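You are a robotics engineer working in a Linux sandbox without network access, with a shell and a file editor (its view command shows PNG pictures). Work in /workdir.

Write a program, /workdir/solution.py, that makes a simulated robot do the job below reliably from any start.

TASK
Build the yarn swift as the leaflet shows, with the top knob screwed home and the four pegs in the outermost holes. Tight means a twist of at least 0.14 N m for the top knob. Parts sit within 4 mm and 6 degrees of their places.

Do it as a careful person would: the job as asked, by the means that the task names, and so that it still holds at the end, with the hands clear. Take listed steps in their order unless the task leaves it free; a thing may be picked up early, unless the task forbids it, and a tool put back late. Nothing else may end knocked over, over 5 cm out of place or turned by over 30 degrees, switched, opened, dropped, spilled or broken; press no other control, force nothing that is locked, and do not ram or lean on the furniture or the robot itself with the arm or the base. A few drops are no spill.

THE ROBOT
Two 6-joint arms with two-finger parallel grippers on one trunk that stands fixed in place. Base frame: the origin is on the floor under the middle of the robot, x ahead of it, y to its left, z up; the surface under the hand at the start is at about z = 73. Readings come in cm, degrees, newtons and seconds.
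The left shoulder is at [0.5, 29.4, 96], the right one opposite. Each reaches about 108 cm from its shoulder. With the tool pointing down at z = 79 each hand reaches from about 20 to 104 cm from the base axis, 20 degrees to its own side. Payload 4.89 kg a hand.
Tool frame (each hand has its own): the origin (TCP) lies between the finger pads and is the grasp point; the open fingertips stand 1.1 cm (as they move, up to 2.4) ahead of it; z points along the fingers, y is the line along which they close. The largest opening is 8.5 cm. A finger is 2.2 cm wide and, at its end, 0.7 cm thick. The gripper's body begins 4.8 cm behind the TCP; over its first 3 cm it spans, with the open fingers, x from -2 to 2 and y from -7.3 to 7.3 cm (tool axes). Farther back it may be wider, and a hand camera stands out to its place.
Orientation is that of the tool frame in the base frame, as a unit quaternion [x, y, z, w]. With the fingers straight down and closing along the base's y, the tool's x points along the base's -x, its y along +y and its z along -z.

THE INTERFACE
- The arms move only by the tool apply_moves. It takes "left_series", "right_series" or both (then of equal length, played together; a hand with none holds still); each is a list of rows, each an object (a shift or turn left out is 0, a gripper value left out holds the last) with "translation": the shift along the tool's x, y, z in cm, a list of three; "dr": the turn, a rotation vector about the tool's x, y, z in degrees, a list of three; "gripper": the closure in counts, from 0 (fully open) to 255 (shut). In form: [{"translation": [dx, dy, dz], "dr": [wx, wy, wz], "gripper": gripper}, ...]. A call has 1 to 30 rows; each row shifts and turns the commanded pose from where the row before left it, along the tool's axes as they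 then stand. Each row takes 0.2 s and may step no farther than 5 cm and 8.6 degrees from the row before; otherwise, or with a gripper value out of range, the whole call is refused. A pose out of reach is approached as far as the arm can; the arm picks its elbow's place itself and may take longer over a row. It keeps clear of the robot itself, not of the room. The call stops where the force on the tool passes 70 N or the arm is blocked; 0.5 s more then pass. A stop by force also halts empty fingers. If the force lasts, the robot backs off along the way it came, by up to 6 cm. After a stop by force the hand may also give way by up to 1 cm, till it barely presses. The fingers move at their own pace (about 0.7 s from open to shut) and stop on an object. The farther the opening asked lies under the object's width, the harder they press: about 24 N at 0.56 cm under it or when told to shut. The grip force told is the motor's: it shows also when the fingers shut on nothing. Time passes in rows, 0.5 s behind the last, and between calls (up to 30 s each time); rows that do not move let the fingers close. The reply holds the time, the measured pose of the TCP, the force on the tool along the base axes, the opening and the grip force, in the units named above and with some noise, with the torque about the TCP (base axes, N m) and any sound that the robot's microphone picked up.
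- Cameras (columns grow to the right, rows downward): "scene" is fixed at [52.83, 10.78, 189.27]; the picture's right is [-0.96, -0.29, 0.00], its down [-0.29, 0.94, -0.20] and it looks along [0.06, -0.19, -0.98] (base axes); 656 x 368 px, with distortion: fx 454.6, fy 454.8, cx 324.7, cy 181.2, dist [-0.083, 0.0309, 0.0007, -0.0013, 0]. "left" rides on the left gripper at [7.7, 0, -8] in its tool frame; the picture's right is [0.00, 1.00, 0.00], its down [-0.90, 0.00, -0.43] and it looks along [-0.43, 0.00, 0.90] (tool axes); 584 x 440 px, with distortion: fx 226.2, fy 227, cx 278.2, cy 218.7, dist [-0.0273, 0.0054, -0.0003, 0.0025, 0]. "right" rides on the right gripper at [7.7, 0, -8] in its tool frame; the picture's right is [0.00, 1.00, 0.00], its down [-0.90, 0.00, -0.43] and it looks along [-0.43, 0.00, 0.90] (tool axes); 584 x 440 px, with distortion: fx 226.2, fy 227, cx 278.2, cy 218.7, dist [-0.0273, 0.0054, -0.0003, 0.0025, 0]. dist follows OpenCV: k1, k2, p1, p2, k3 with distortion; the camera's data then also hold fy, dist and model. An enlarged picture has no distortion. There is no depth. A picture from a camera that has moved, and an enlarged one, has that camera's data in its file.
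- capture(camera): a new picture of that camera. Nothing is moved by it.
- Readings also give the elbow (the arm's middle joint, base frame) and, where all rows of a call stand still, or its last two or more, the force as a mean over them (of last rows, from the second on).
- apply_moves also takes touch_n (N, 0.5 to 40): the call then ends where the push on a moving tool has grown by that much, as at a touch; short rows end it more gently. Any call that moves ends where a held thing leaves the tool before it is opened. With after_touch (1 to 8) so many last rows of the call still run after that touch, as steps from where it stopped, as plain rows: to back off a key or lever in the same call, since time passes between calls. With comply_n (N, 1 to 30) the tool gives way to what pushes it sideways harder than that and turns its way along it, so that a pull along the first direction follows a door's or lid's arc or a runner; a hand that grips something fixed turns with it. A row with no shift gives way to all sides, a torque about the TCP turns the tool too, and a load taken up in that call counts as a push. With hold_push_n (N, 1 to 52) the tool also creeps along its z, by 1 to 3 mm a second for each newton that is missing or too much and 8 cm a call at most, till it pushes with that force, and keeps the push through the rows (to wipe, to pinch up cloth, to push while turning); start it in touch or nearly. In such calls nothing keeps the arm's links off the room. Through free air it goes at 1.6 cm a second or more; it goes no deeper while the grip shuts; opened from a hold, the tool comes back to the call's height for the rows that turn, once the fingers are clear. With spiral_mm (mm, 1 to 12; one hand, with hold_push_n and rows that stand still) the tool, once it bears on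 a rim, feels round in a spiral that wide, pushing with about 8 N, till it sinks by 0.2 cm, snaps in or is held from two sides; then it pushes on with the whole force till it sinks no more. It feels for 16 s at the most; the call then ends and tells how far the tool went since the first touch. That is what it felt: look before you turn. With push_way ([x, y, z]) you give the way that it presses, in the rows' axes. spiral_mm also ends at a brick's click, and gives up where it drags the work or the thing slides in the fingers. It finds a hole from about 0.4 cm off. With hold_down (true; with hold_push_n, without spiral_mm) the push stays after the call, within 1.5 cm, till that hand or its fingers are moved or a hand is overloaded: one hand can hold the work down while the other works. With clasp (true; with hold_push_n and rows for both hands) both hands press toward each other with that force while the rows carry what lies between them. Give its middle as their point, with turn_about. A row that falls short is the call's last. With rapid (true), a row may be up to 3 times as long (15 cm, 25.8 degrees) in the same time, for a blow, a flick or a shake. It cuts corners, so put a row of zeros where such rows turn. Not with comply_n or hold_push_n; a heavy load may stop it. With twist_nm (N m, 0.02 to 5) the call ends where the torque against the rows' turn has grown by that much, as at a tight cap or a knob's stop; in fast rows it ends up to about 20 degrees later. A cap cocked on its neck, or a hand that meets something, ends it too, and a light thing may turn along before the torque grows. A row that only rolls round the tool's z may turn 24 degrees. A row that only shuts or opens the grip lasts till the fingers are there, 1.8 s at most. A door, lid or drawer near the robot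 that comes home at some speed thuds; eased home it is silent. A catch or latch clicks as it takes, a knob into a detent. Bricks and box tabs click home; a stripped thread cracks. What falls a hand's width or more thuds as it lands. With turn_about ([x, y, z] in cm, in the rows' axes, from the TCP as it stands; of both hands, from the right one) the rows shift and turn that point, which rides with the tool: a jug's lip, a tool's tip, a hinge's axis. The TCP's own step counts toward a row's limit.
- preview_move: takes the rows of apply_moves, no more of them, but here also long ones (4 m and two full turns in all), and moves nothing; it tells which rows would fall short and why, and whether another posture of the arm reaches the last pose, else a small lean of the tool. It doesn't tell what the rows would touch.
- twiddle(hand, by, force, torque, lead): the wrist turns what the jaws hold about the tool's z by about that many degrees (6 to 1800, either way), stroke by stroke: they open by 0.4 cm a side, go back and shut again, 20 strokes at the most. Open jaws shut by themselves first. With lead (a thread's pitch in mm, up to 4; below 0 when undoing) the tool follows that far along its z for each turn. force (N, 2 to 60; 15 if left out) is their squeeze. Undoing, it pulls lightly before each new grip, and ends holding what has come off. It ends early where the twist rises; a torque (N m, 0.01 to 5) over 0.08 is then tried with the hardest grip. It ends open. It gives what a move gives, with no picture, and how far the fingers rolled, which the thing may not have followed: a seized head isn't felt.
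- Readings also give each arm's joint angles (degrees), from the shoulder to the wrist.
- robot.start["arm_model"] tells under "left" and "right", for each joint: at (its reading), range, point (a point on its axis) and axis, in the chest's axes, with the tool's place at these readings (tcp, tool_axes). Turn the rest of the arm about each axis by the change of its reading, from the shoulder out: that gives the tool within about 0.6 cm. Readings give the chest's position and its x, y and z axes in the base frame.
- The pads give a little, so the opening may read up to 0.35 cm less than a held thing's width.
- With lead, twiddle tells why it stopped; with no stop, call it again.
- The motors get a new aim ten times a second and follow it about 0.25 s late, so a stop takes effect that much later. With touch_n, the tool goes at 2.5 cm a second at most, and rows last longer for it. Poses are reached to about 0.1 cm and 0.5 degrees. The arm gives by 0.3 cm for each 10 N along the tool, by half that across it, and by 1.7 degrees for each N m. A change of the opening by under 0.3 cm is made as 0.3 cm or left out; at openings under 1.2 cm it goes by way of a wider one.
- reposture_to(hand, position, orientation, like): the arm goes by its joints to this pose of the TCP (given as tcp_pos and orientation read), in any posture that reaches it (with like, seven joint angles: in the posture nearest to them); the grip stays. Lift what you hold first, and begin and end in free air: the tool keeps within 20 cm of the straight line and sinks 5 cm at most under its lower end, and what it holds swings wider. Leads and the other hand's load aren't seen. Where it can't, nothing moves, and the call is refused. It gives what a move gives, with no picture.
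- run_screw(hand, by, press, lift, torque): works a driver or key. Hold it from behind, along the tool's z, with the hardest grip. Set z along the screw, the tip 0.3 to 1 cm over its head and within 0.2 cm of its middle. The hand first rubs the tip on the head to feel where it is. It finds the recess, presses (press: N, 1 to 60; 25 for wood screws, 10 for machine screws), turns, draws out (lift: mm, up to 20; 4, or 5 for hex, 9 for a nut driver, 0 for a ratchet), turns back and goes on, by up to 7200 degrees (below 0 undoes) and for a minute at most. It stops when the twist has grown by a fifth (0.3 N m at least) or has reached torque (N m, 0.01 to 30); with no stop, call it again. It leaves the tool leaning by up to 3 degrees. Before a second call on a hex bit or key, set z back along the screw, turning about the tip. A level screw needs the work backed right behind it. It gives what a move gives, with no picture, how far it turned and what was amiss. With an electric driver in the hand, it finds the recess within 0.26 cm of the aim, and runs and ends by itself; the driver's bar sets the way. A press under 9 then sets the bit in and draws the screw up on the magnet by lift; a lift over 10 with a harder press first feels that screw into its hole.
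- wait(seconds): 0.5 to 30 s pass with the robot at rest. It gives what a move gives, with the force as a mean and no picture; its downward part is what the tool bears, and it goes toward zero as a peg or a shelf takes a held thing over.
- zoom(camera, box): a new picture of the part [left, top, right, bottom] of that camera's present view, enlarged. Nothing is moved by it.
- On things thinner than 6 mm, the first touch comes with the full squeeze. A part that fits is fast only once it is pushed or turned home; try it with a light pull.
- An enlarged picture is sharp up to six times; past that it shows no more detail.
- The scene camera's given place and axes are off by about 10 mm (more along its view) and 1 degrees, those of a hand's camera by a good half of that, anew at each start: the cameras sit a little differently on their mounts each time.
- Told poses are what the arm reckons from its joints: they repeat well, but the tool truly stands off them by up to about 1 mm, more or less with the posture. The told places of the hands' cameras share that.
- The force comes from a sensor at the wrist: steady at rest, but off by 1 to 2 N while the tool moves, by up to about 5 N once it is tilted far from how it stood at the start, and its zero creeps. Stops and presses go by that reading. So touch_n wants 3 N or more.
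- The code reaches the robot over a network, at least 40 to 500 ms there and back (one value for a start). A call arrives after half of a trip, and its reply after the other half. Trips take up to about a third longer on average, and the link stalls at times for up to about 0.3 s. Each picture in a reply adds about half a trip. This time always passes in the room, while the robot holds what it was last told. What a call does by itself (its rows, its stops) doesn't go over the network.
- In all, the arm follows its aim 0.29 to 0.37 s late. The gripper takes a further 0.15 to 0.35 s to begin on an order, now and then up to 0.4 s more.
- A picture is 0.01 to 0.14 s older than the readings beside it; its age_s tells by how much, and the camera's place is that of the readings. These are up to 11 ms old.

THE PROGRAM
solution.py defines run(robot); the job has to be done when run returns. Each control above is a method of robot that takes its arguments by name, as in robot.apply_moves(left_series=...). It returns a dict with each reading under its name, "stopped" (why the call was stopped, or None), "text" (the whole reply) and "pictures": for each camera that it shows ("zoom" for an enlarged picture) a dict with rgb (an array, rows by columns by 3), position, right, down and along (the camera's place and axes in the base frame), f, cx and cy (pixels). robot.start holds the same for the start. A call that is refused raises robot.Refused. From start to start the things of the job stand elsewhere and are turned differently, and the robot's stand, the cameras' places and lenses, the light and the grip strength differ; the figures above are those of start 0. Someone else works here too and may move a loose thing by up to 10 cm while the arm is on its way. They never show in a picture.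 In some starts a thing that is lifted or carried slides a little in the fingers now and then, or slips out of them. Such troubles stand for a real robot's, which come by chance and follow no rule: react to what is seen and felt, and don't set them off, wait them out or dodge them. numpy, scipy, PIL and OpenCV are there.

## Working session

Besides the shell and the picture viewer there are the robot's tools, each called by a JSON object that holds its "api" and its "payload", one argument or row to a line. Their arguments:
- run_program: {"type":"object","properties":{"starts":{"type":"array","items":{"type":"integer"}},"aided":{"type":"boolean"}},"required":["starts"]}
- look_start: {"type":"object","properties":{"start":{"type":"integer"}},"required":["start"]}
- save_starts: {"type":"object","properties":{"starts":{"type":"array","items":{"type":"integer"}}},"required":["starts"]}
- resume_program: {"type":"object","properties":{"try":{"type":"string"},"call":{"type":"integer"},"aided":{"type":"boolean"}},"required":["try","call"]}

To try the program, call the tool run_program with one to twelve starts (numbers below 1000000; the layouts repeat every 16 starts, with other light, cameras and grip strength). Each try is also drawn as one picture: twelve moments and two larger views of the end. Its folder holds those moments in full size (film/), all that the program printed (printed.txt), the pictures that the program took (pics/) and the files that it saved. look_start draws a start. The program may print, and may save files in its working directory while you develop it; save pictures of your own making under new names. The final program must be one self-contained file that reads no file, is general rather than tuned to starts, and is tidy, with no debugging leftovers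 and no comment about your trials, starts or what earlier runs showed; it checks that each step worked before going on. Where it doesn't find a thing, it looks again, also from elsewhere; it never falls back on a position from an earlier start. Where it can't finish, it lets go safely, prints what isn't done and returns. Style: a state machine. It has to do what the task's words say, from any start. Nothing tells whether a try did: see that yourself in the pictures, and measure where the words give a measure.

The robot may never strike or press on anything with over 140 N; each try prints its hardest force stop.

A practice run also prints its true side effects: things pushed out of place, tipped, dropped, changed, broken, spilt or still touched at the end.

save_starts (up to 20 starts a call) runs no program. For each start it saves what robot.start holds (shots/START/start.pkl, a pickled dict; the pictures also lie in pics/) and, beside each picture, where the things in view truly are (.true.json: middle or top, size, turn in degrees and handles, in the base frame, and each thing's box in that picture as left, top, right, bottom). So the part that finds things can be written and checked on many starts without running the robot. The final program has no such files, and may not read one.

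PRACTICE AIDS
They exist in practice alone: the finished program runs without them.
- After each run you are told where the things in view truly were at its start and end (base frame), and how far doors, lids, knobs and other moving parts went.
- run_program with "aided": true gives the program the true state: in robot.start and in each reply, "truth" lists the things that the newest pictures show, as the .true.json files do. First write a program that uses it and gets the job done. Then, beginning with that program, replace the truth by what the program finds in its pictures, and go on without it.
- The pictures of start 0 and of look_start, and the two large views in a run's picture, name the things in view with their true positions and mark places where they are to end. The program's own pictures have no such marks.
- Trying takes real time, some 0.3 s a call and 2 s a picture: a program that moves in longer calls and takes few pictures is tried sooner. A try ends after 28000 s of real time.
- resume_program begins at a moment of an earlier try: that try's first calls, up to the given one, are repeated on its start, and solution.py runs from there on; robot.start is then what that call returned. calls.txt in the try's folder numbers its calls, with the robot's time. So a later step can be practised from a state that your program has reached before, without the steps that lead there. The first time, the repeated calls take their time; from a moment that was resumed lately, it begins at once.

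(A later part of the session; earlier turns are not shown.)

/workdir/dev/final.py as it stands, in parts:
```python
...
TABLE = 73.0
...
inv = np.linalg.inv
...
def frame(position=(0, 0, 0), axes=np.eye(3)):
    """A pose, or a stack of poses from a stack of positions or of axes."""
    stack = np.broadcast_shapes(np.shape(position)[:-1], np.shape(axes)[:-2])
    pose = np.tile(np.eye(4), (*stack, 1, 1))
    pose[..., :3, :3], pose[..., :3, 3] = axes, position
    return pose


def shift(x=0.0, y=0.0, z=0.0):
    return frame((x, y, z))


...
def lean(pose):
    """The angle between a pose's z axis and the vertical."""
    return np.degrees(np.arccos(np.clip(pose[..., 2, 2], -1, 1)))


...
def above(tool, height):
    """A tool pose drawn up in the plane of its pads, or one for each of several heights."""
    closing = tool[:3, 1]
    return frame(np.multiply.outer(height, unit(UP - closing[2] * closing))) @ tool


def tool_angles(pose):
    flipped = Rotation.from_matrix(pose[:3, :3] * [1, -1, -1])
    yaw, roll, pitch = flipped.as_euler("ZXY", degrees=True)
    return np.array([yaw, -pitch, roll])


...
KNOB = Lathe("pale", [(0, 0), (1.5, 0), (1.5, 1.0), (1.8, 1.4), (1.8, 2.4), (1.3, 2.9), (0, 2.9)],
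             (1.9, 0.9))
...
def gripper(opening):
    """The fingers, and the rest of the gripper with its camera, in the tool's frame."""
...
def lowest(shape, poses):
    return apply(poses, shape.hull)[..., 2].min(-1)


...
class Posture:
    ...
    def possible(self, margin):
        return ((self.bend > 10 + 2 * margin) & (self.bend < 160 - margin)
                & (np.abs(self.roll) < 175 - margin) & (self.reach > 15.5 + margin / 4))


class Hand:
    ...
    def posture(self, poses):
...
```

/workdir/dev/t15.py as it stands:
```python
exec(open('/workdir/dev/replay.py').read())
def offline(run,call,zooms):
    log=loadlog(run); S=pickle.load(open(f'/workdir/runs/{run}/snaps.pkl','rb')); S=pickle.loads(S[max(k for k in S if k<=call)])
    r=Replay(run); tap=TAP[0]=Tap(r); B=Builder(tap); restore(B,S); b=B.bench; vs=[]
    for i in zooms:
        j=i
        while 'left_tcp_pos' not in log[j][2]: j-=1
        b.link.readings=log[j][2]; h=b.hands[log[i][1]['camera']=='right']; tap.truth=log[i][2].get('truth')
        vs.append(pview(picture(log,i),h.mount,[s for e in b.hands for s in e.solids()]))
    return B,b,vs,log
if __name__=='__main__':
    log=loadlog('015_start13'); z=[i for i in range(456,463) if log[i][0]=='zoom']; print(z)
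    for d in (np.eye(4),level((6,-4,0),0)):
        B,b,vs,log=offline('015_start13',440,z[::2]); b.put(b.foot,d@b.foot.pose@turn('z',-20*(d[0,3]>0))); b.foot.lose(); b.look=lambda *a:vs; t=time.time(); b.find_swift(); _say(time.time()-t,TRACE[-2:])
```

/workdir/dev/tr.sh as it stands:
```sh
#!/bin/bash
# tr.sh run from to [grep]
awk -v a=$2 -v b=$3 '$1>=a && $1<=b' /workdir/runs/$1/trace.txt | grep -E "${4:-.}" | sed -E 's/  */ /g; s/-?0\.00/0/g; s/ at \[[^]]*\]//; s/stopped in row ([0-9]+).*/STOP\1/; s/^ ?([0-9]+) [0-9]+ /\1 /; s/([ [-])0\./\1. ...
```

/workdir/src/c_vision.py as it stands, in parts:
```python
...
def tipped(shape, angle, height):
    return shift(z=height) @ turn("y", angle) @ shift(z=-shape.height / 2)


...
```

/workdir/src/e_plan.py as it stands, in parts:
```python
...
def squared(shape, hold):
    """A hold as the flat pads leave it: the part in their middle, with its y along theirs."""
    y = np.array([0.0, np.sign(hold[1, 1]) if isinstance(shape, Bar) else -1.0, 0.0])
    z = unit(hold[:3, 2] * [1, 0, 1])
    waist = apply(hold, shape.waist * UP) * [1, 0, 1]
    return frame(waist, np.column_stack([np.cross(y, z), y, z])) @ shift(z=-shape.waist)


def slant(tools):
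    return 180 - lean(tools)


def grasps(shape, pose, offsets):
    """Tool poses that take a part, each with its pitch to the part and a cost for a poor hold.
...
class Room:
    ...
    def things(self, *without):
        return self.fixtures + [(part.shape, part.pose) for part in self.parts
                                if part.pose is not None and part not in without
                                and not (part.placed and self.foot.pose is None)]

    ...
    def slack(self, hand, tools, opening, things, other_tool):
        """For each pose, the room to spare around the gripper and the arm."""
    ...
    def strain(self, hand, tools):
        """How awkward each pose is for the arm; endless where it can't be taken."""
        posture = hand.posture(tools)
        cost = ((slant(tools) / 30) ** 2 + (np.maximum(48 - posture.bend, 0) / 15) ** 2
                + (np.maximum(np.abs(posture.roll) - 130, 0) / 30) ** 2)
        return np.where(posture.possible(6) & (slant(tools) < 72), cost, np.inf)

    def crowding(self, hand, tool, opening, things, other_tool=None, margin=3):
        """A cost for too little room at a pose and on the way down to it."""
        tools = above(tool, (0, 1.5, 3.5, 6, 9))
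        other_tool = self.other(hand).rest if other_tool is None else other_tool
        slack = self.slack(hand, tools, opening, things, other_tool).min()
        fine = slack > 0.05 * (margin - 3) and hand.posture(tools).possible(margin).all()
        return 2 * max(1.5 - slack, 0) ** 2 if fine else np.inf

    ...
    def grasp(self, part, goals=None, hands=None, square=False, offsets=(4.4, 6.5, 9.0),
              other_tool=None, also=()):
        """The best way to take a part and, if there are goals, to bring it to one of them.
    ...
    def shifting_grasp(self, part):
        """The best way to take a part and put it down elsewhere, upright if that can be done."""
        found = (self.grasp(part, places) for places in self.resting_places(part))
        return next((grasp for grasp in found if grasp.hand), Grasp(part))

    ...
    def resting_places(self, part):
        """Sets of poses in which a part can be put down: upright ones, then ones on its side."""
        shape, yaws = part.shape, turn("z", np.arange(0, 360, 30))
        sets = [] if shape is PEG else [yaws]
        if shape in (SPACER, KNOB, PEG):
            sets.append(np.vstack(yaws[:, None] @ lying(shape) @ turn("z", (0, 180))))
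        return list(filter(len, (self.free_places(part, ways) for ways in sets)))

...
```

{"api": "run_program", "payload": {
  "starts": [160,161,162,163,164,165,166,167,168,169,170,173]
}}

```text
start 160: the program ran to its end; ended at 1707 s after 771 calls; force stops 0; side effects: none; picture: runs/035_start160/film.png
truly, at the start (base frame, cm): swift foot middle [74.1, -0.8, 76.8], turned -100.0 degrees; cross foot middle [45.8, -23.4, 74.9], turned -43.0 degrees; spacer middle [43.7, -30.2, 74.9], turned 37.0 degrees; brass washer middle [40.7, -25.9, 74.9], turned -133.0 degrees; swift arm middle [94.2, 11.3, 75.5], turned -48.0 degrees; swift arm middle [99.2, 15.7, 75.5], turned -48.0 degrees; yarn peg middle [29.3, -22.8, 79.7], turned -133.0 degrees; yarn peg middle [33.7, -26.9, 79.7], turned -133.0 degrees; yarn peg middle [38.1, -31.0, 79.7], turned -133.0 degrees; yarn peg middle [42.5, -35.1, 79.7], turned -133.0 degrees; top knob middle [51.2, -40.5, 75.2], turned 48.0 degrees; parts board middle [41.8, -27.6, 74.3], turned -133.0 degrees; leaflet middle [84.2, -35.9, 86.3], turned -139.0 degrees
truly, at the end (base frame, cm): swift foot middle [71.9, 3.2, 76.8], turned -104.0 degrees; cross foot middle [72.0, 3.2, 74.1], turned -14.0 degrees; spacer middle [72.0, 3.2, 76.3], turned 39.0 degrees; brass washer middle [71.9, 3.2, 77.6], turned 141.0 degrees; swift arm middle [71.9, 3.3, 78.7], turned -58.0 degrees; swift arm middle [71.9, 3.3, 78.7], turned 32.0 degrees; yarn peg middle [61.5, 19.8, 83.7], turned -133.0 degrees; yarn peg middle [88.3, 13.7, 83.7], turned -133.0 degrees; yarn peg middle [55.3, -7.1, 83.7], turned -132.0 degrees; yarn peg middle [82.2, -13.3, 83.7], turned -132.0 degrees; top knob middle [71.9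, 3.2, 81.1], turned 55.0 degrees
The foot stands ready.
The cross foot is on.
The spacer is on.
The washer is on.
The lower arm is on.
The upper arm is on.
The knob is on.
The knob is tight.
The peg in the lower arm is on.
The peg in the lower arm is on.
Both pegs of the lower arm are home.
The peg in the upper arm is on.
The peg in the upper arm is on.
Both pegs of the upper arm are home.
The yarn swift is built.

start 161: the program ran to its end; ended at 1095 s after 406 calls; force stops 0; side effects: none; picture: runs/035_start161/film.png
truly, at the start (base frame, cm): swift foot middle [73.2, 18.2, 76.8], turned -14.0 degrees; cross foot middle [69.5, -16.2, 74.9], turned 0.0 degrees; spacer middle [52.9, -18.4, 74.7], turned -20.0 degrees; brass washer middle [67.5, -21.5, 74.9], turned -90.0 degrees; swift arm middle [70.1, 38.3, 75.5], turned 1.0 degrees; swift arm middle [75.0, 46.8, 75.5], turned 0.0 degrees; yarn peg middle [57.0, -27.0, 79.7], turned -90.0 degrees; yarn peg middle [63.0, -27.0, 79.7], turned -90.0 degrees; yarn peg middle [69.0, -27.0, 79.7], turned -90.0 degrees; yarn peg middle [75.0, -27.0, 79.7], turned -90.0 degrees; top knob middle [85.4, -26.7, 75.2], turned 46.0 degrees; parts board middle [69.5, -22.0, 74.3], turned -90.0 degrees; parts board middle [75.0, 43.5, 73.8], turned -90.0 degrees
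truly, at the end (base frame, cm): swift foot middle [69.2, 14.2, 76.8], turned -13.0 degrees; cross foot middle [69.2, 14.2, 74.1], turned -103.0 degrees; spacer middle [69.3, 14.2, 76.3], turned -64.0 degrees; brass washer middle [69.3, 14.2, 77.6], turned -97.0 degrees; swift arm middle [69.2, 14.1, 78.7], turned 32.0 degrees; swift arm middle [69.2, 14.1, 78.7], turned -58.0 degrees; yarn peg middle [57.1, -27.1, 79.7], turned -90.0 degrees; yarn peg middle [63.1, -27.1, 79.7], turned -90.0 degrees; yarn peg middle [69.1, -27.1, 79.7], turned -90.0 degrees; yarn peg middle [75.1, -27.1, 79.7], turned -90.0 degrees; top knob middle [90.9, -26.8, 74.4], turned 134.0 degrees
The foot stands ready.
The cross foot is on.
The spacer is on.
The washer is on.
The lower arm is on.
The upper arm is on.
Setback in pick: the knob is not where it was.
Setback in pick: no hand can take the knob.
Setback in pick: no hand can take the knob.
Setback in pick: no hand can take the knob.
Setback in pick: no hand can take the knob.
Setback in pick: no hand can take the knob.
Setback in pick: no hand can take the knob.
Setback in pick: no hand can take the knob.
Setback in pick: no hand can take the knob.
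Setback in pick: no hand can take the knob.
Not done: knob, peg in the lower arm, peg in the lower arm, peg in the upper arm, peg in the upper arm.

start 162: the program ran to its end; ended at 1648 s after 797 calls; force stops 0; side effects: none; picture: runs/035_start162/film.png
truly, at the start (base frame, cm): swift foot middle [75.5, 18.3, 76.8], turned 155.0 degrees; cross foot middle [48.4, -6.0, 74.9], turned -43.0 degrees; spacer middle [36.2, -3.0, 74.9], turned -133.0 degrees; brass washer middle [43.3, -8.6, 74.9], turned -133.0 degrees; swift arm middle [89.9, 30.8, 75.5], turned -62.0 degrees; swift arm middle [95.7, 33.9, 75.5], turned -62.0 degrees; yarn peg middle [31.9, -5.5, 79.7], turned -133.0 degrees; yarn peg middle [36.3, -9.6, 79.7], turned -133.0 degrees; yarn peg middle [40.7, -13.6, 79.7], turned -133.0 degrees; yarn peg middle [45.1, -17.7, 79.7], turned -133.0 degrees; top knob middle [53.1, -26.2, 74.9], turned -156.0 degrees; parts board middle [44.4, -10.3, 74.3], turned -133.0 degrees; leaflet middle [83.0, -21.0, 86.3], turned -123.0 degrees; parts board middle [92.8, 32.3, 73.8], turned -152.0 degrees
truly, at the end (base frame, cm): swift foot middle [69.5, 20.1, 76.8], turned 145.0 degrees; cross foot middle [69.5, 20.1, 74.1], turned -125.0 degrees; spacer middle [69.5, 20.1, 76.3], turned 102.0 degrees; brass washer middle [69.5, 20.1, 77.6], turned -75.0 degrees; swift arm middle [69.5, 20.1, 78.7], turned 10.0 degrees; swift arm middle [69.5, 20.0, 78.7], turned -80.0 degrees; yarn peg middle [88.7, 23.4, 83.7], turned -137.0 degrees; yarn peg middle [72.9, 0.8, 83.7], turned -138.0 degrees; yarn peg middle [50.3, 16.7, 83.7], turned -137.0 degrees; yarn peg middle [66.0, 39.2, 83.7], turned -137.0 degrees; top knob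 middle [69.5, 20.1, 81.1], turned -154.0 degrees
The foot stands ready.
The cross foot is on.
The spacer is on.
The washer is on.
The lower arm is on.
The upper arm is on.
The knob is on.
The knob is tight.
The peg in the lower arm is on.
The peg in the lower arm is on.
Both pegs of the lower arm are home.
The peg in the upper arm is on.
The peg in the upper arm is on.
Both pegs of the upper arm are home.
The yarn swift is built.

start 163: the program ran to its end; ended at 1757 s after 794 calls; force stops 0; side effects: none; picture: runs/035_start163/film.png
truly, at the start (base frame, cm): swift foot middle [69.7, 14.3, 76.8], turned -34.0 degrees; cross foot middle [50.1, -6.2, 74.9], turned -45.0 degrees; spacer middle [38.1, -2.6, 74.9], turned -135.0 degrees; brass washer middle [44.9, -8.5, 74.9], turned -135.0 degrees; swift arm middle [87.8, 30.4, 75.0], turned -67.0 degrees; swift arm middle [96.6, 35.7, 75.5], turned -53.0 degrees; yarn peg middle [33.6, -4.9, 79.7], turned -135.0 degrees; yarn peg middle [37.8, -9.1, 79.7], turned -135.0 degrees; yarn peg middle [42.0, -13.4, 79.7], turned -135.0 degrees; yarn peg middle [46.3, -17.7, 79.7], turned -135.0 degrees; top knob middle [52.1, -18.6, 75.2], turned 67.0 degrees; leaflet middle [86.1, -13.1, 86.3], turned -134.0 degrees; parts board middle [46.0, -10.3, 74.3], turned -135.0 degrees; parts board middle [93.9, 33.7, 73.8], turned -143.0 degrees
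truly, at the end (base frame, cm): swift foot middle [67.6, 16.4, 76.8], turned -40.0 degrees; cross foot middle [67.6, 16.3, 74.1], turned -129.0 degrees; spacer middle [67.6, 16.4, 76.3], turned -161.0 degrees; swift arm middle [67.6, 16.4, 78.7], turned 5.0 degrees; swift arm middle [67.6, 16.3, 78.7], turned -85.0 degrees; yarn peg middle [48.2, 14.6, 83.7], turned -130.0 degrees; yarn peg middle [69.4, -3.1, 83.7], turned -130.0 degrees; yarn peg middle [87.0, 18.2, 83.7], turned -144.0 degrees; yarn peg middle [65.8, 35.8, 83.7], turned -130.0 degrees; top knob middle [67.6, 16.4, 81.1], turned 81.0 degrees
The foot stands ready.
The cross foot is on.
The spacer is on.
The washer is on.
The lower arm is on.
The upper arm is on.
The knob is on.
The knob is tight.
The peg in the lower arm is on.
The peg in the lower arm is on.
Both pegs of the lower arm are home.
The peg in the upper arm is on.
The peg in the upper arm is on.
Both pegs of the upper arm are home.
The yarn swift is built.

start 164: the program ran to its end; ended at 1670 s after 796 calls; force stops 0; side effects: none; picture: runs/035_start164/film.png
truly, at the start (base frame, cm): swift foot middle [61.9, -4.8, 76.8], turned 47.0 degrees; cross foot middle [48.3, -14.6, 74.9], turned -45.0 degrees; spacer middle [36.3, -11.1, 74.9], turned -135.0 degrees; brass washer middle [43.1, -17.0, 74.9], turned -135.0 degrees; swift arm middle [94.5, 24.2, 75.5], turned -38.0 degrees; swift arm middle [98.6, 29.4, 75.5], turned -38.0 degrees; yarn peg middle [31.8, -13.4, 79.7], turned -135.0 degrees; yarn peg middle [36.1, -17.7, 79.7], turned -135.0 degrees; yarn peg middle [40.3, -21.9, 79.7], turned -135.0 degrees; yarn peg middle [44.5, -26.2, 79.7], turned -135.0 degrees; top knob middle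 [50.5, -34.6, 75.2], turned 170.0 degrees; leaflet middle [86.4, -24.3, 86.3], turned -139.0 degrees; parts board middle [44.2, -18.7, 74.3], turned -135.0 degrees
truly, at the end (base frame, cm): swift foot middle [60.0, -2.8, 76.8], turned 42.0 degrees; cross foot middle [60.0, -2.8, 74.1], turned -48.0 degrees; spacer middle [60.0, -2.8, 76.3], turned -138.0 degrees; brass washer middle [60.0, -2.8, 77.6], turned -117.0 degrees; swift arm middle [60.0, -2.8, 78.7], turned -93.0 degrees; swift arm middle [60.0, -2.8, 78.7], turned 177.0 degrees; yarn peg middle [58.9, -22.3, 83.7], turned -139.0 degrees; yarn peg middle [79.4, -4.0, 83.7], turned -138.0 degrees; yarn peg middle [61.1, 16.6, 83.7], turned -139.0 degrees; yarn peg middle [40.5, -1.7, 83.7], turned -138.0 degrees; top knob middle [60.0, -2.8, 81.1], turned 63.0 degrees
The foot stands ready.
The cross foot is on.
The spacer is on.
The washer is on.
The lower arm is on.
The upper arm is on.
The knob is on.
The knob is tight.
Setback in place: the peg in the lower arm did not go home.
The peg in the lower arm is on.
The peg in the lower arm is on.
Both pegs of the lower arm are home.
The peg in the upper arm is on.
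The peg in the upper arm is on.
Both pegs of the upper arm are home.
The yarn swift is built.

start 165: the program ran to its end; ended at 1490 s after 795 calls; force stops 0; side effects: none; picture: runs/035_start165/film.png
truly, at the start (base frame, cm): swift foot middle [67.4, 5.3, 76.8], turned -68.0 degrees; cross foot middle [50.5, -5.6, 74.9], turned -51.0 degrees; spacer middle [38.4, 6.2, 74.6], turned -175.0 degrees; brass washer middle [45.2, -7.4, 74.9], turned -141.0 degrees; swift arm middle [88.5, 30.8, 75.5], turned -59.0 degrees; swift arm middle [94.2, 34.3, 75.5], turned -59.0 degrees; yarn peg middle [34.3, -2.7, 79.7], turned -141.0 degrees; yarn peg middle [38.1, -7.4, 79.7], turned -141.0 degrees; yarn peg middle [41.8, -12.0, 79.7], turned -141.0 degrees; yarn peg middle [45.6, -16.7, 79.7], turned -141.0 degrees; top knob middle [49.3, -22.2, 75.2], turned 166.0 degrees; parts board middle [46.0, -9.2, 74.3], turned -141.0 degrees; leaflet middle [87.2, -13.9, 86.3], turned -128.0 degrees; parts board middle [91.4, 32.6, 73.8], turned -149.0 degrees
truly, at the end (base frame, cm): swift foot middle [74.2, 16.2, 76.8], turned -56.0 degrees; cross foot middle [74.2, 16.2, 74.1], turned -147.0 degrees; spacer middle [74.2, 16.2, 76.3], turned 162.0 degrees; swift arm middle [74.1, 16.3, 78.7], turned -11.0 degrees; swift arm middle [74.1, 16.2, 78.7], turned -101.0 degrees; yarn peg middle [70.5, -2.9, 83.7], turned -153.0 degrees; yarn peg middle [77.7, 35.4, 83.7], turned -152.0 degrees; yarn peg middle [55.0, 19.9, 83.7], turned -136.0 degrees; yarn peg middle [93.3, 12.7, 83.7], turned -137.0 degrees; top knob middle [74.2, 16.2, 81.1], turned 161.0 degrees
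Setback in site: the foot is not where it was.
The foot stands ready.
The cross foot is on.
The spacer is on.
The washer is on.
The lower arm is on.
The upper arm is on.
The knob is on.
The knob is tight.
Setback in place: the lower arm is not where it was.
The peg in the lower arm is on.
The peg in the lower arm is on.
Both pegs of the lower arm are home.
The peg in the upper arm is on.
The peg in the upper arm is on.
Both pegs of the upper arm are home.
The yarn swift is built.

start 166: the program ran to its end; ended at 1505 s after 767 calls; force stops 0; side effects: none; picture: runs/035_start166/film.png
truly, at the start (base frame, cm): swift foot middle [71.6, 2.5, 76.8], turned 66.0 degrees; cross foot middle [51.8, -11.1, 74.9], turned -45.0 degrees; spacer middle [39.8, -7.6, 74.9], turned -135.0 degrees; brass washer middle [46.7, -13.4, 74.9], turned -135.0 degrees; swift arm middle [92.2, 28.2, 75.5], turned -52.0 degrees; swift arm middle [97.4, 32.2, 75.5], turned -52.0 degrees; yarn peg middle [35.4, -9.9, 79.7], turned -135.0 degrees; yarn peg middle [39.6, -14.1, 79.7], turned -135.0 degrees; yarn peg middle [43.8, -18.4, 79.7], turned -135.0 degrees; yarn peg middle [48.1, -22.6, 79.7], turned -135.0 degrees; top knob middle [55.5, -31.8, 74.9], turned 25.0 degrees; parts board middle [47.7, -15.2, 74.3], turned -135.0 degrees; leaflet middle [88.8, -16.6, 86.3], turned -129.0 degrees
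truly, at the end (base frame, cm): swift foot middle [65.4, 6.5, 76.8], turned 50.0 degrees; cross foot middle [65.4, 6.5, 74.1], turned -40.0 degrees; spacer middle [65.4, 6.5, 76.3], turned 162.0 degrees; brass washer middle [65.3, 6.5, 77.6], turned -110.0 degrees; swift arm middle [65.3, 6.5, 78.7], turned -86.0 degrees; swift arm middle [65.3, 6.5, 78.7], turned -176.0 degrees; yarn peg middle [45.8, 5.2, 83.7], turned -131.0 degrees; yarn peg middle [66.7, -12.9, 83.7], turned -130.0 degrees; yarn peg middle [64.0, 26.0, 83.7], turned -113.0 degrees; yarn peg middle [84.8, 7.9, 83.7], turned -131.0 degrees; top knob middle [65.3, 6.5, 81.1], turned 33.0 degrees
The foot stands ready.
The cross foot is on.
The spacer is on.
The washer is on.
The lower arm is on.
The upper arm is on.
The knob is on.
The knob is tight.
The peg in the lower arm is on.
The peg in the lower arm is on.
Both pegs of the lower arm are home.
The peg in the upper arm is on.
The peg in the upper arm is on.
Both pegs of the upper arm are home.
The yarn swift is built.

start 167: the program ran to its end; ended at 1723 s after 774 calls; force stops 0; side effects: none; picture: runs/035_start167/film.png
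truly, at the start (base frame, cm): swift foot middle [71.7, -7.1, 76.8], turned -57.0 degrees; cross foot middle [46.9, -31.1, 74.9], turned -39.0 degrees; spacer middle [32.0, -25.7, 74.9], turned -35.0 degrees; brass washer middle [42.0, -34.0, 74.9], turned -129.0 degrees; swift arm middle [88.4, 6.0, 75.5], turned -35.0 degrees; swift arm middle [92.2, 11.4, 75.5], turned -35.0 degrees; yarn peg middle [30.4, -31.7, 79.7], turned -129.0 degrees; yarn peg middle [35.0, -35.5, 79.7], turned -129.0 degrees; yarn peg middle [39.7, -39.2, 79.7], turned -129.0 degrees; yarn peg middle [44.4, -43.0, 79.7], turned -129.0 degrees; top knob middle [50.1, -47.8, 75.2], turned -73.0 degrees; parts board middle [43.2, -35.6, 74.3], turned -129.0 degrees; leaflet middle [83.6, -38.1, 86.3], turned -131.0 degrees
truly, at the end (base frame, cm): swift foot middle [71.7, -7.1, 76.8], turned -57.0 degrees; cross foot middle [71.7, -7.2, 74.1], turned 33.0 degrees; spacer middle [71.6, -7.2, 76.3], turned -33.0 degrees; brass washer middle [71.7, -7.1, 77.6], turned -127.0 degrees; swift arm middle [71.6, -7.2, 78.7], turned -12.0 degrees; swift arm middle [71.6, -7.1, 78.7], turned -102.0 degrees; yarn peg middle [75.6, 11.9, 83.7], turned 145.0 degrees; yarn peg middle [90.7, -11.2, 83.7], turned -61.0 degrees; yarn peg middle [52.5, -3.2, 83.7], turned -126.0 degrees; yarn peg middle [67.6, -26.3, 83.7], turned -126.0 degrees; top knob middle [71.7, -7.1, 81.1], turned -63.0 degrees; parts board middle [43.2, -35.6, 74.3], turned -129.0 degrees
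The foot stands ready.
The cross foot is on.
The spacer is on.
The washer is on.
The lower arm is on.
The upper arm is on.
The knob is on.
The knob is tight.
The peg in the lower arm is on.
The peg in the lower arm is on.
Both pegs of the lower arm are home.
The peg in the upper arm is on.
The peg in the upper arm is on.
Both pegs of the upper arm are home.
The yarn swift is built.

start 168: the program ran to its end; ended at 1114 s after 425 calls; force stops 1, the hardest at 94 N; side effects: none; picture: runs/035_start168/film.png
truly, at the start (base frame, cm): swift foot middle [75.3, -1.8, 76.8], turned -152.0 degrees; cross foot middle [48.3, -21.7, 74.9], turned -45.0 degrees; spacer middle [33.6, -28.7, 74.6], turned 139.0 degrees; brass washer middle [43.1, -24.0, 74.9], turned -135.0 degrees; swift arm middle [96.1, 15.8, 75.5], turned -30.0 degrees; swift arm middle [99.4, 21.5, 75.5], turned -30.0 degrees; yarn peg middle [31.8, -20.5, 79.7], turned -135.0 degrees; yarn peg middle [36.1, -24.7, 79.7], turned -135.0 degrees; yarn peg middle [40.3, -29.0, 79.7], turned -135.0 degrees; yarn peg middle [44.5, -33.2, 79.7], turned -135.0 degrees; top knob middle [54.9, -41.1, 74.8], turned 29.0 degrees; parts board middle [44.2, -25.8, 74.3], turned -135.0 degrees; leaflet middle [81.7, -29.8, 86.3], turned -140.0 degrees
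truly, at the end (base frame, cm): swift foot middle [71.4, 4.3, 76.8], turned -152.0 degrees; cross foot middle [71.4, 4.3, 74.1], turned -62.0 degrees; spacer middle [71.4, 4.3, 76.3], turned 149.0 degrees; brass washer middle [50.1, -21.3, 74.0], turned -157.0 degrees; swift arm middle [96.1, 15.8, 75.5], turned -30.0 degrees; swift arm middle [99.4, 21.5, 75.5], turned -30.0 degrees; yarn peg middle [36.6, -18.8, 79.7], turned -136.0 degrees; yarn peg middle [40.8, -23.1, 79.7], turned -136.0 degrees; yarn peg middle [44.6, -27.7, 79.8], turned -136.0 degrees; yarn peg middle [49.1, -31.8, 79.7], turned -136.0 degrees; top knob middle [57.4, -40.5, 74.8], turned -136.0 degrees
The foot stands ready.
The cross foot is on.
The spacer is on.
Setback in pick: the left hand was stopped in row 3 (left hand): the held thing left the tool; the commanded pose is now the measured one.
Setback in pick: the washer slipped out of the fingers.
Setback in place: the washer slipped out of the fingers.
Setback in pick: the washer slipped out of the fingers.
Setback in pick: the fingers missed the washer.
Setback in pick: the washer is not where it was.
Setback in pick: the fingers missed the washer.
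Setback in pick: the washer is not where it was.
Setback in pick: the fingers missed the washer.
Setback in pick: the washer is not where it was.
Not done: washer, lower arm, upper arm, knob, peg in the lower arm, peg in the lower arm, peg in the upper arm, peg in the upper arm.

start 169: the program ran to its end; ended at 1737 s after 864 calls; force stops 0; side effects: none; picture: runs/035_start169/film.png
truly, at the start (base frame, cm): swift foot middle [58.9, 5.0, 76.8], turned 66.0 degrees; cross foot middle [57.6, -21.0, 74.9], turned -178.0 degrees; spacer middle [39.6, -20.8, 74.9], turned -72.0 degrees; brass washer middle [53.3, -26.7, 74.9], turned -91.0 degrees; swift arm middle [65.9, 39.2, 75.5], turned 10.0 degrees; swift arm middle [64.8, 45.7, 75.5], turned 10.0 degrees; yarn peg middle [42.7, -32.0, 79.7], turned -91.0 degrees; yarn peg middle [48.7, -32.1, 79.7], turned -91.0 degrees; yarn peg middle [54.7, -32.2, 79.7], turned -91.0 degrees; yarn peg middle [60.7, -32.3, 79.7], turned -91.0 degrees; top knob middle [60.5, -27.9, 75.2], turned 168.0 degrees; parts board middle [55.2, -27.2, 74.3], turned -91.0 degrees; leaflet middle [90.8, 6.9, 86.3], turned -86.0 degrees; parts board middle [65.4, 42.4, 73.8], turned -80.0 degrees
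truly, at the end (base frame, cm): swift foot middle [53.0, 4.8, 76.8], turned 67.0 degrees; cross foot middle [53.0, 4.8, 74.1], turned 157.0 degrees; spacer middle [52.9, 4.8, 76.3], turned -79.0 degrees; brass washer middle [53.0, 4.8, 77.6], turned -128.0 degrees; swift arm middle [52.9, 4.8, 78.7], turned -68.0 degrees; swift arm middle [52.9, 4.8, 78.7], turned 22.0 degrees; yarn peg middle [70.9, 12.3, 83.7], turned -86.0 degrees; yarn peg middle [45.5, 22.8, 83.7], turned -96.0 degrees; yarn peg middle [60.3, -13.2, 83.7], turned -97.0 degrees; yarn peg middle [34.9, -2.6, 83.7], turned -93.0 degrees; top knob middle [53.0, 4.8, 81.1], turned 179.0 degrees
The foot stands ready.
The cross foot is on.
The spacer is on.
The washer is on.
The lower arm is on.
The upper arm is on.
The knob is on.
The knob is tight.
The peg in the lower arm is on.
The peg in the lower arm is on.
Both pegs of the lower arm are home.
The peg in the upper arm is on.
Setback in pick: the peg in the upper arm slipped out of the fingers.
The peg in the upper arm is on.
Both pegs of the upper arm are home.
The yarn swift is built.

start 170: the program ran to its end; ended at 1589 s after 800 calls; force stops 0; side effects: none; picture: runs/035_start170/film.png
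truly, at the start (base frame, cm): swift foot middle [58.4, -5.3, 76.8], turned 92.0 degrees; cross foot middle [44.7, -16.7, 74.9], turned -51.0 degrees; spacer middle [34.3, -14.3, 74.9], turned 41.0 degrees; brass washer middle [39.3, -18.5, 74.9], turned -141.0 degrees; swift arm middle [84.5, 17.2, 75.5], turned -31.0 degrees; swift arm middle [89.8, 20.7, 75.5], turned -32.0 degrees; yarn peg middle [28.4, -13.8, 79.7], turned -141.0 degrees; yarn peg middle [32.2, -18.5, 79.7], turned -141.0 degrees; yarn peg middle [35.9, -23.1, 79.7], turned -141.0 degrees; yarn peg middle [39.7, -27.8, 79.7], turned -141.0 degrees; top knob middle [43.4, -24.3, 75.2], turned 143.0 degrees; leaflet middle [81.5, -29.8, 86.3], turned -125.0 degrees; parts board middle [40.2, -20.4, 74.3], turned -141.0 degrees
truly, at the end (base frame, cm): swift foot middle [58.4, -1.1, 76.8], turned 82.0 degrees; cross foot middle [58.4, -1.1, 74.1], turned 172.0 degrees; spacer middle [58.4, -1.2, 76.3], turned 47.0 degrees; brass washer middle [58.4, -1.1, 77.6], turned -143.0 degrees; swift arm middle [58.4, -1.1, 78.7], turned -53.0 degrees; swift arm middle [58.3, -1.1, 78.7], turned 37.0 degrees; yarn peg middle [73.9, 10.6, 83.7], turned -147.0 degrees; yarn peg middle [42.7, -12.8, 83.7], turned -132.0 degrees; yarn peg middle [46.7, 14.5, 83.7], turned -135.0 degrees; yarn peg middle [70.1, -16.7, 83.7], turned -134.0 degrees; top knob middle [58.4, -1.1, 81.1], turned 174.0 degrees
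The foot stands ready.
The cross foot is on.
The spacer is on.
The washer is on.
The lower arm is on.
The upper arm is on.
The knob is on.
The knob is tight.
The peg in the lower arm is on.
The peg in the lower arm is on.
Both pegs of the lower arm are home.
The peg in the upper arm is on.
The peg in the upper arm is on.
Both pegs of the upper arm are home.
The yarn swift is built.

start 173: the program ran to its end; ended at 1465 s after 777 calls; force stops 0; side effects: none; picture: runs/035_start173/film.png
truly, at the start (base frame, cm): swift foot middle [49.0, 50.9, 76.8], turned -141.0 degrees; cross foot middle [45.5, 15.1, 74.9], turned -5.0 degrees; spacer middle [28.1, 10.5, 74.6], turned 83.0 degrees; brass washer middle [43.1, 10.0, 74.9], turned -95.0 degrees; swift arm middle [52.4, 74.5, 75.5], turned 5.0 degrees; swift arm middle [51.9, 81.1, 75.5], turned 5.0 degrees; yarn peg middle [32.1, 5.4, 79.7], turned -95.0 degrees; yarn peg middle [38.1, 4.9, 79.7], turned -95.0 degrees; yarn peg middle [44.1, 4.3, 79.7], turned -95.0 degrees; yarn peg middle [50.1, 3.8, 79.7], turned -95.0 degrees; top knob middle [60.8, -1.3, 74.9], turned 171.0 degrees; parts board middle [52.2, 77.8, 73.8], turned -85.0 degrees; parts board middle [45.0, 9.3, 74.3], turned -95.0 degrees; leaflet middle [79.7, 33.4, 86.3], turned -101.0 degrees
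truly, at the end (base frame, cm): swift foot middle [48.8, 55.2, 76.8], turned -124.0 degrees; cross foot middle [48.8, 55.2, 74.1], turned -34.0 degrees; swift arm middle [48.9, 55.2, 78.7], turned -79.0 degrees; swift arm middle [48.8, 55.2, 78.7], turned 11.0 degrees; yarn peg middle [45.3, 74.4, 83.7], turned -100.0 degrees; yarn peg middle [68.0, 58.8, 83.7], turned -95.0 degrees; yarn peg middle [52.4, 36.0, 83.7], turned -99.0 degrees; yarn peg middle [29.7, 51.6, 83.7], turned -99.0 degrees; top knob middle [48.8, 55.2, 81.1], turned 169.0 degrees; parts board middle [52.2, 77.8, 73.8], turned -85.0 degrees
The foot stands ready.
The cross foot is on.
The spacer is on.
The washer is on.
The lower arm is on.
The upper arm is on.
The knob is on.
The knob is tight.
The peg in the lower arm is on.
Setback in place: the peg in the lower arm did not go home.
Setback in place: the peg in the lower arm did not go home.
The peg in the lower arm is on.
Both pegs of the lower arm are home.
The peg in the upper arm is on.
The peg in the upper arm is on.
Both pegs of the upper arm are home.
The yarn swift is built.
```

```bash
cd /workdir && ls runs/035_start161 runs/035_start161/film runs/035_start168 | head -50; ls runs/035_start161/pics | wc -l; ls runs/035_start168/pics | wc -l; ls runs/035_start161/pics | tail -60 | tr '\n' ' '
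```

```text
runs/035_start161:
calls.txt
film
film.png
pics
printed.txt
solution.py

runs/035_start161/film:
00_0s.png
01_38s.png
02_67s.png
03_108s.png
04_177s.png
05_225s.png
06_321s.png
07_398s.png
08_560s.png
09_777s.png
10_918s.png
11_1095s.png

runs/035_start168:
calls.txt
film
film.png
pics
printed.txt
solution.py
336
308
389_zoom.json 389_zoom.png 396_zoom.json 396_zoom.png 397_zoom.json 397_zoom.png 399_zoom.json 399_zoom.png 400_zoom.json 400_zoom.png 403_zoom.json 403_zoom.png 405_zoom.json 405_zoom.png 407_zoom.json 407_zoom.png 409_zoom.json 409_zoom.png 412_zoom.json 412_zoom.png 414_zoom.json 414_zoom.png 416_zoom.json 416_zoom.png 418_zoom.json 418_zoom.png 421_zoom.json 421_zoom.png 423_zoom.json 423_zoom.png 425_zoom.json 425_zoom.png 428_zoom.json 428_zoom.png 430_zoom.json 430_zoom.png 432_zoom.json 432_zoom.png 434_zoom.json 434_zoom.png 437_zoom.json 437_zoom.png 439_zoom.json 439_zoom.png 441_zoom.json 441_zoom.png 443_zoom.json 443_zoom.png 446_zoom.json 446_zoom.png 448_zoom.json 448_zoom.png 450_zoom.json 450_zoom.png 452_zoom.json 452_zoom.png 455_zoom.json 455_zoom.png 457_zoom.json 457_zoom.png 
```

View /workdir/runs/035_start161/film.png

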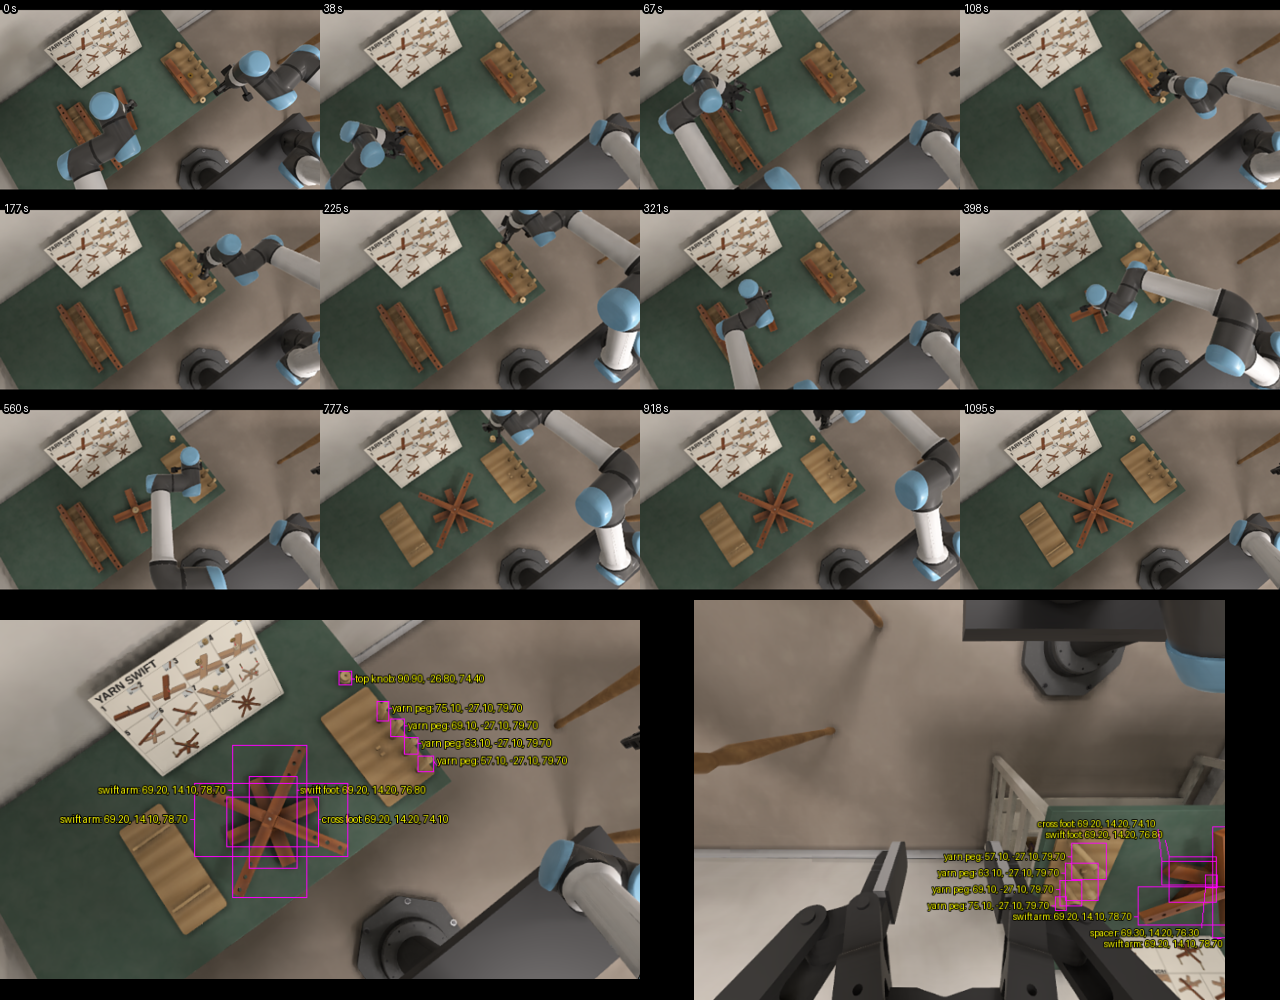

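```bash
cd /workdir && cat > dev/mont.py <<'EOF'
import sys,glob,cv2,numpy as np
run,cols,w=sys.argv[1],int(sys.argv[2]),int(sys.argv[3])
fs={int(f.split('/')[-1].split('_')[0]):f for f in glob.glob(f'/workdir/runs/{run}/pics/*.png')}
ims=[]
for a in sys.argv[4:]:
    ks=[k for k in sorted(fs) if int(a.split('-')[0])<=k<=int(a.split('-')[1])] if '-' in a else [min(fs,key=lambda k:abs(k-int(a)))]
    for k in ks:
        im=cv2.resize(cv2.imread(fs[k]),(w,w*3//4),interpolation=cv2.INTER_AREA); cv2.putText(im,str(k),(3,14),0,.5,(0,255,255),1); ims.append(im)
while len(ims)%cols: ims.append(0*ims[0])
cv2.imwrite('/workdir/dev/m.png',np.vstack([np.hstack(ims[i:i+cols]) for i in range(0,len(ims),cols)]))
EOF
head -3 runs/035_start161/calls.txt; awk '$2>330 && $2<570' runs/035_start161/calls.txt | awk 'NR%8==1' | tr '\n' ';'; cat runs/035_start161/pics/457_zoom.json; python dev/mont.py 035_start161 6 210 130-235 455 457; ls runs/035_start161/pics/*.png | sed 's/.*\///; s/_.*//' | awk '$1>=130 && $1<=235' | wc -l
```

```text
1 0.1 s zoom
2 0.3 s zoom
3 0.6 s zoom
138 330.5 s apply_moves;146 344.3 s apply_moves;154 362.1 s zoom;162 378.5 s apply_moves;170 390.6 s zoom;178 398.5 s zoom;186 417.8 s apply_moves;194 437.2 s apply_moves;202 450.6 s apply_moves;210 463.8 s apply_moves;218 472.0 s apply_moves;226 485.3 s zoom;234 524.5 s apply_moves;242 542.4 s zoom;250 554.3 s apply_moves;258 565.5 s zoom;{"position": [79.38, -23.59, 97.62], "right": [0.2621, 0.965, 0.0027], "down": [0.7865, -0.2152, 0.579], "along": [0.5593, -0.1496, -0.8153], "f": 1218.9, "cx": 304.6, "cy": 357.2, "age_s": 0.04}31
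```

View /workdir/dev/m.png

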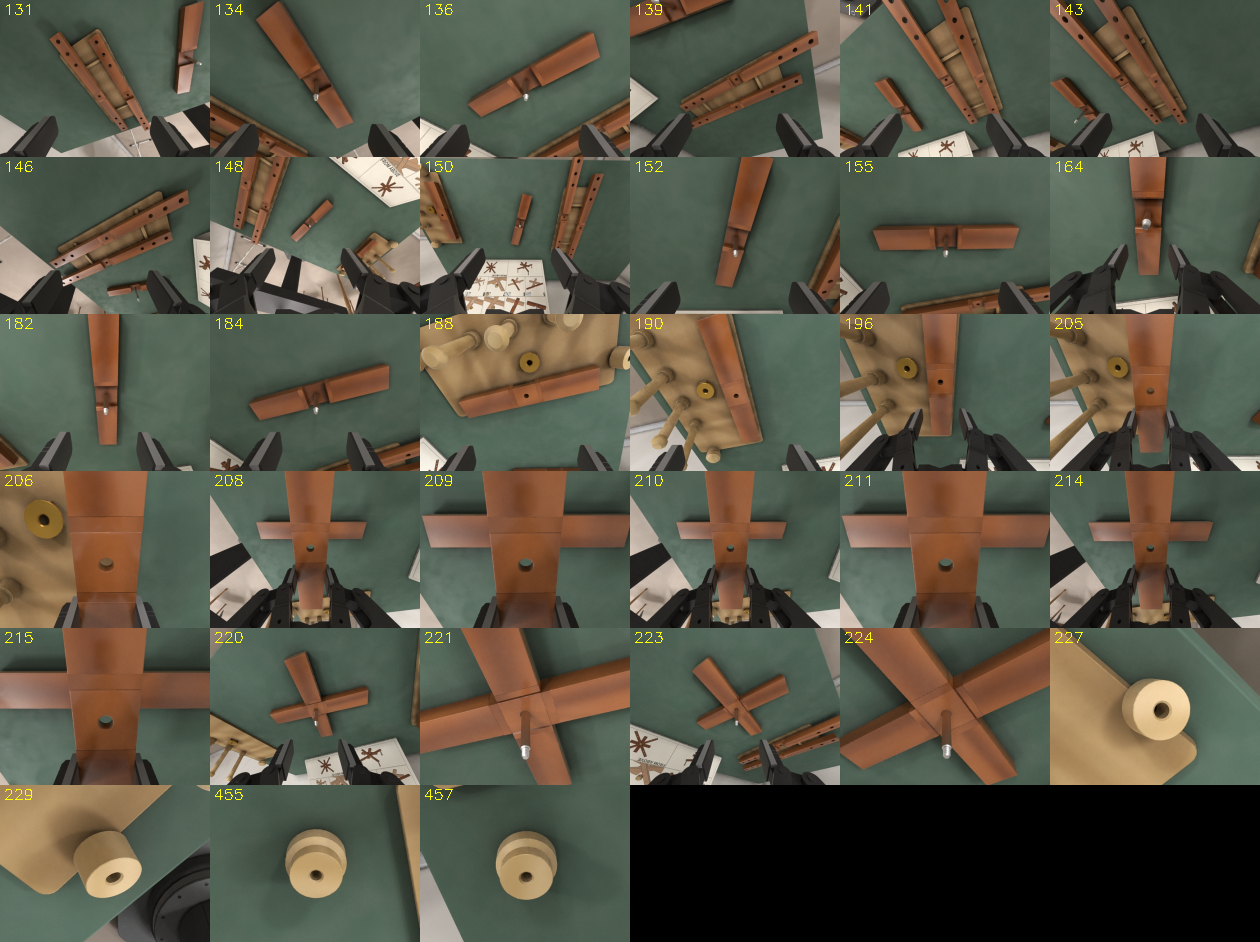

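```bash
cd /workdir && dev/tr.sh 033_start145 0 99999 "DROP|[0-9] > " | head -12; cat > dev/t31.py <<'EOF'
exec(open('/workdir/dev/t15.py').read().split("if __name__")[0])
import re
run='033_start145'
call=int([l for l in open(f'/workdir/runs/{run}/trace.txt') if 'upper arm is on' in l][0].split()[0])
B,b,vs,log=offline(run,call+1,[])
j=max(i for i in range(call) if 'left_tcp_pos' in log[i][2]); b.link.readings=log[j][2]
k=b.parts[6]; k.pose=frame((90.9,-26.8,73))@tipped(KNOB,180,1.45)
g=b.grasp(k); _say('plain',g.cost, g.hand and (g.hand.side,tool_angles(g.tool)))
sets=b.resting_places(k)
for P in sets: _say(len(P), np.unique(P[:,:3,3].round(-0),axis=0)[::6].tolist(), lean(P[:3]))
tools,pitches,costs=grasps(k.shape,k.pose,(4.4,))
_say(len(tools), np.unique(pitches))
for h in b.hands:
    ok=[i for i in range(len(tools)) if b.strain(h,tools[i:i+1])[0]<np.inf and b.crowding(h,tools[i],4.5,b.things(k))<np.inf]
    _say(h.side,len(ok),np.unique(pitches[ok],return_counts=True))
h=b.hands[1]; P=sets[-1]
seen=set()
for i in ok:
    if pitches[i] in seen: continue
    seen.add(pitches[i])
    hold=squared(KNOB,inv(tools[i])@k.pose); T_=P@inv(hold); st=b.strain(h,T_)
    _say(pitches[i],np.unique(slant(T_).round(1)),np.isfinite(st).sum())
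    for j in np.argsort(st)[:4]:
        t=shift(z=.7)@T_[j]; ts=above(t,(0,1.5,3.5,6,9)); f,body=gripper(5.0); Ps=h.posture(ts)
        _say('  st %.1f body-table %.2f link-table %.1f slack %.2f poss %s'%(st[j],(lowest(body,ts)-TABLE-1.7).min(),Ps.balls[:,4:,2].min()-TABLE-10,b.slack(h,ts,5.0,b.things(k),b.hands[0].rest).min(),Ps.possible(9).all()))
g=b.shifting_grasp(k); _say(g.hand and g.hand.side,g.cost)
EOF
python dev/t31.py; cat runs/035_start168/printed.txt | head -3; awk '$2>480' runs/035_start168/calls.txt | awk 'NR%12==1' | tr '\n' ';'; python dev/mont.py 035_start168 8 160 255-500
```

```text
151 > The foot stands ready.
192 > The cross foot is on.
235 > The spacer is on.
279 > The washer is on.
319 > The lower arm is on.
361 > The upper arm is on.
407 > The knob is on.
457 > The knob is tight.
507 > The peg in the lower arm is on.
550 > The peg in the lower arm is on.
628 > Both pegs of the lower arm are home.
645 DROP peg in the upper arm
The foot stands ready.
The cross foot is on.
The spacer is on.
196 481.2 s apply_moves;208 490.2 s zoom;220 511.5 s zoom;232 563.1 s zoom;244 600.2 s apply_moves;256 636.7 s apply_moves;268 663.6 s zoom;280 712.1 s apply_moves;292 732.4 s apply_moves;304 766.1 s zoom;316 802.3 s apply_moves;328 833.4 s apply_moves;340 867.5 s apply_moves;352 893.5 s apply_moves;364 929.0 s apply_moves;376 966.7 s apply_moves;388 999.0 s apply_moves;400 1026.8 s zoom;412 1076.5 s apply_moves;424 1107.0 s zoom;Traceback (most recent call last):
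  File "/workdir/dev/t31.py", line 1, in <module>
    exec(open('/workdir/dev/t15.py').read().split("if __name__")[0])
    ~~~~^^^^^^^^^^^^^^^^^^^^^^^^^^^^^^^^^^^^^^^^^^^^^^^^^^^^^^^^^^^^
  File "<string>", line 1, in <module>
  File "<string>", line 2, in <module>
  File "<string>", line 4, in <module>
  File "/workdir/dev/mont.py", line 2, in <module>
    run,cols,w=sys.argv[1],int(sys.argv[2]),int(sys.argv[3])
               ~~~~~~~~^^^
IndexError: list index out of range
```

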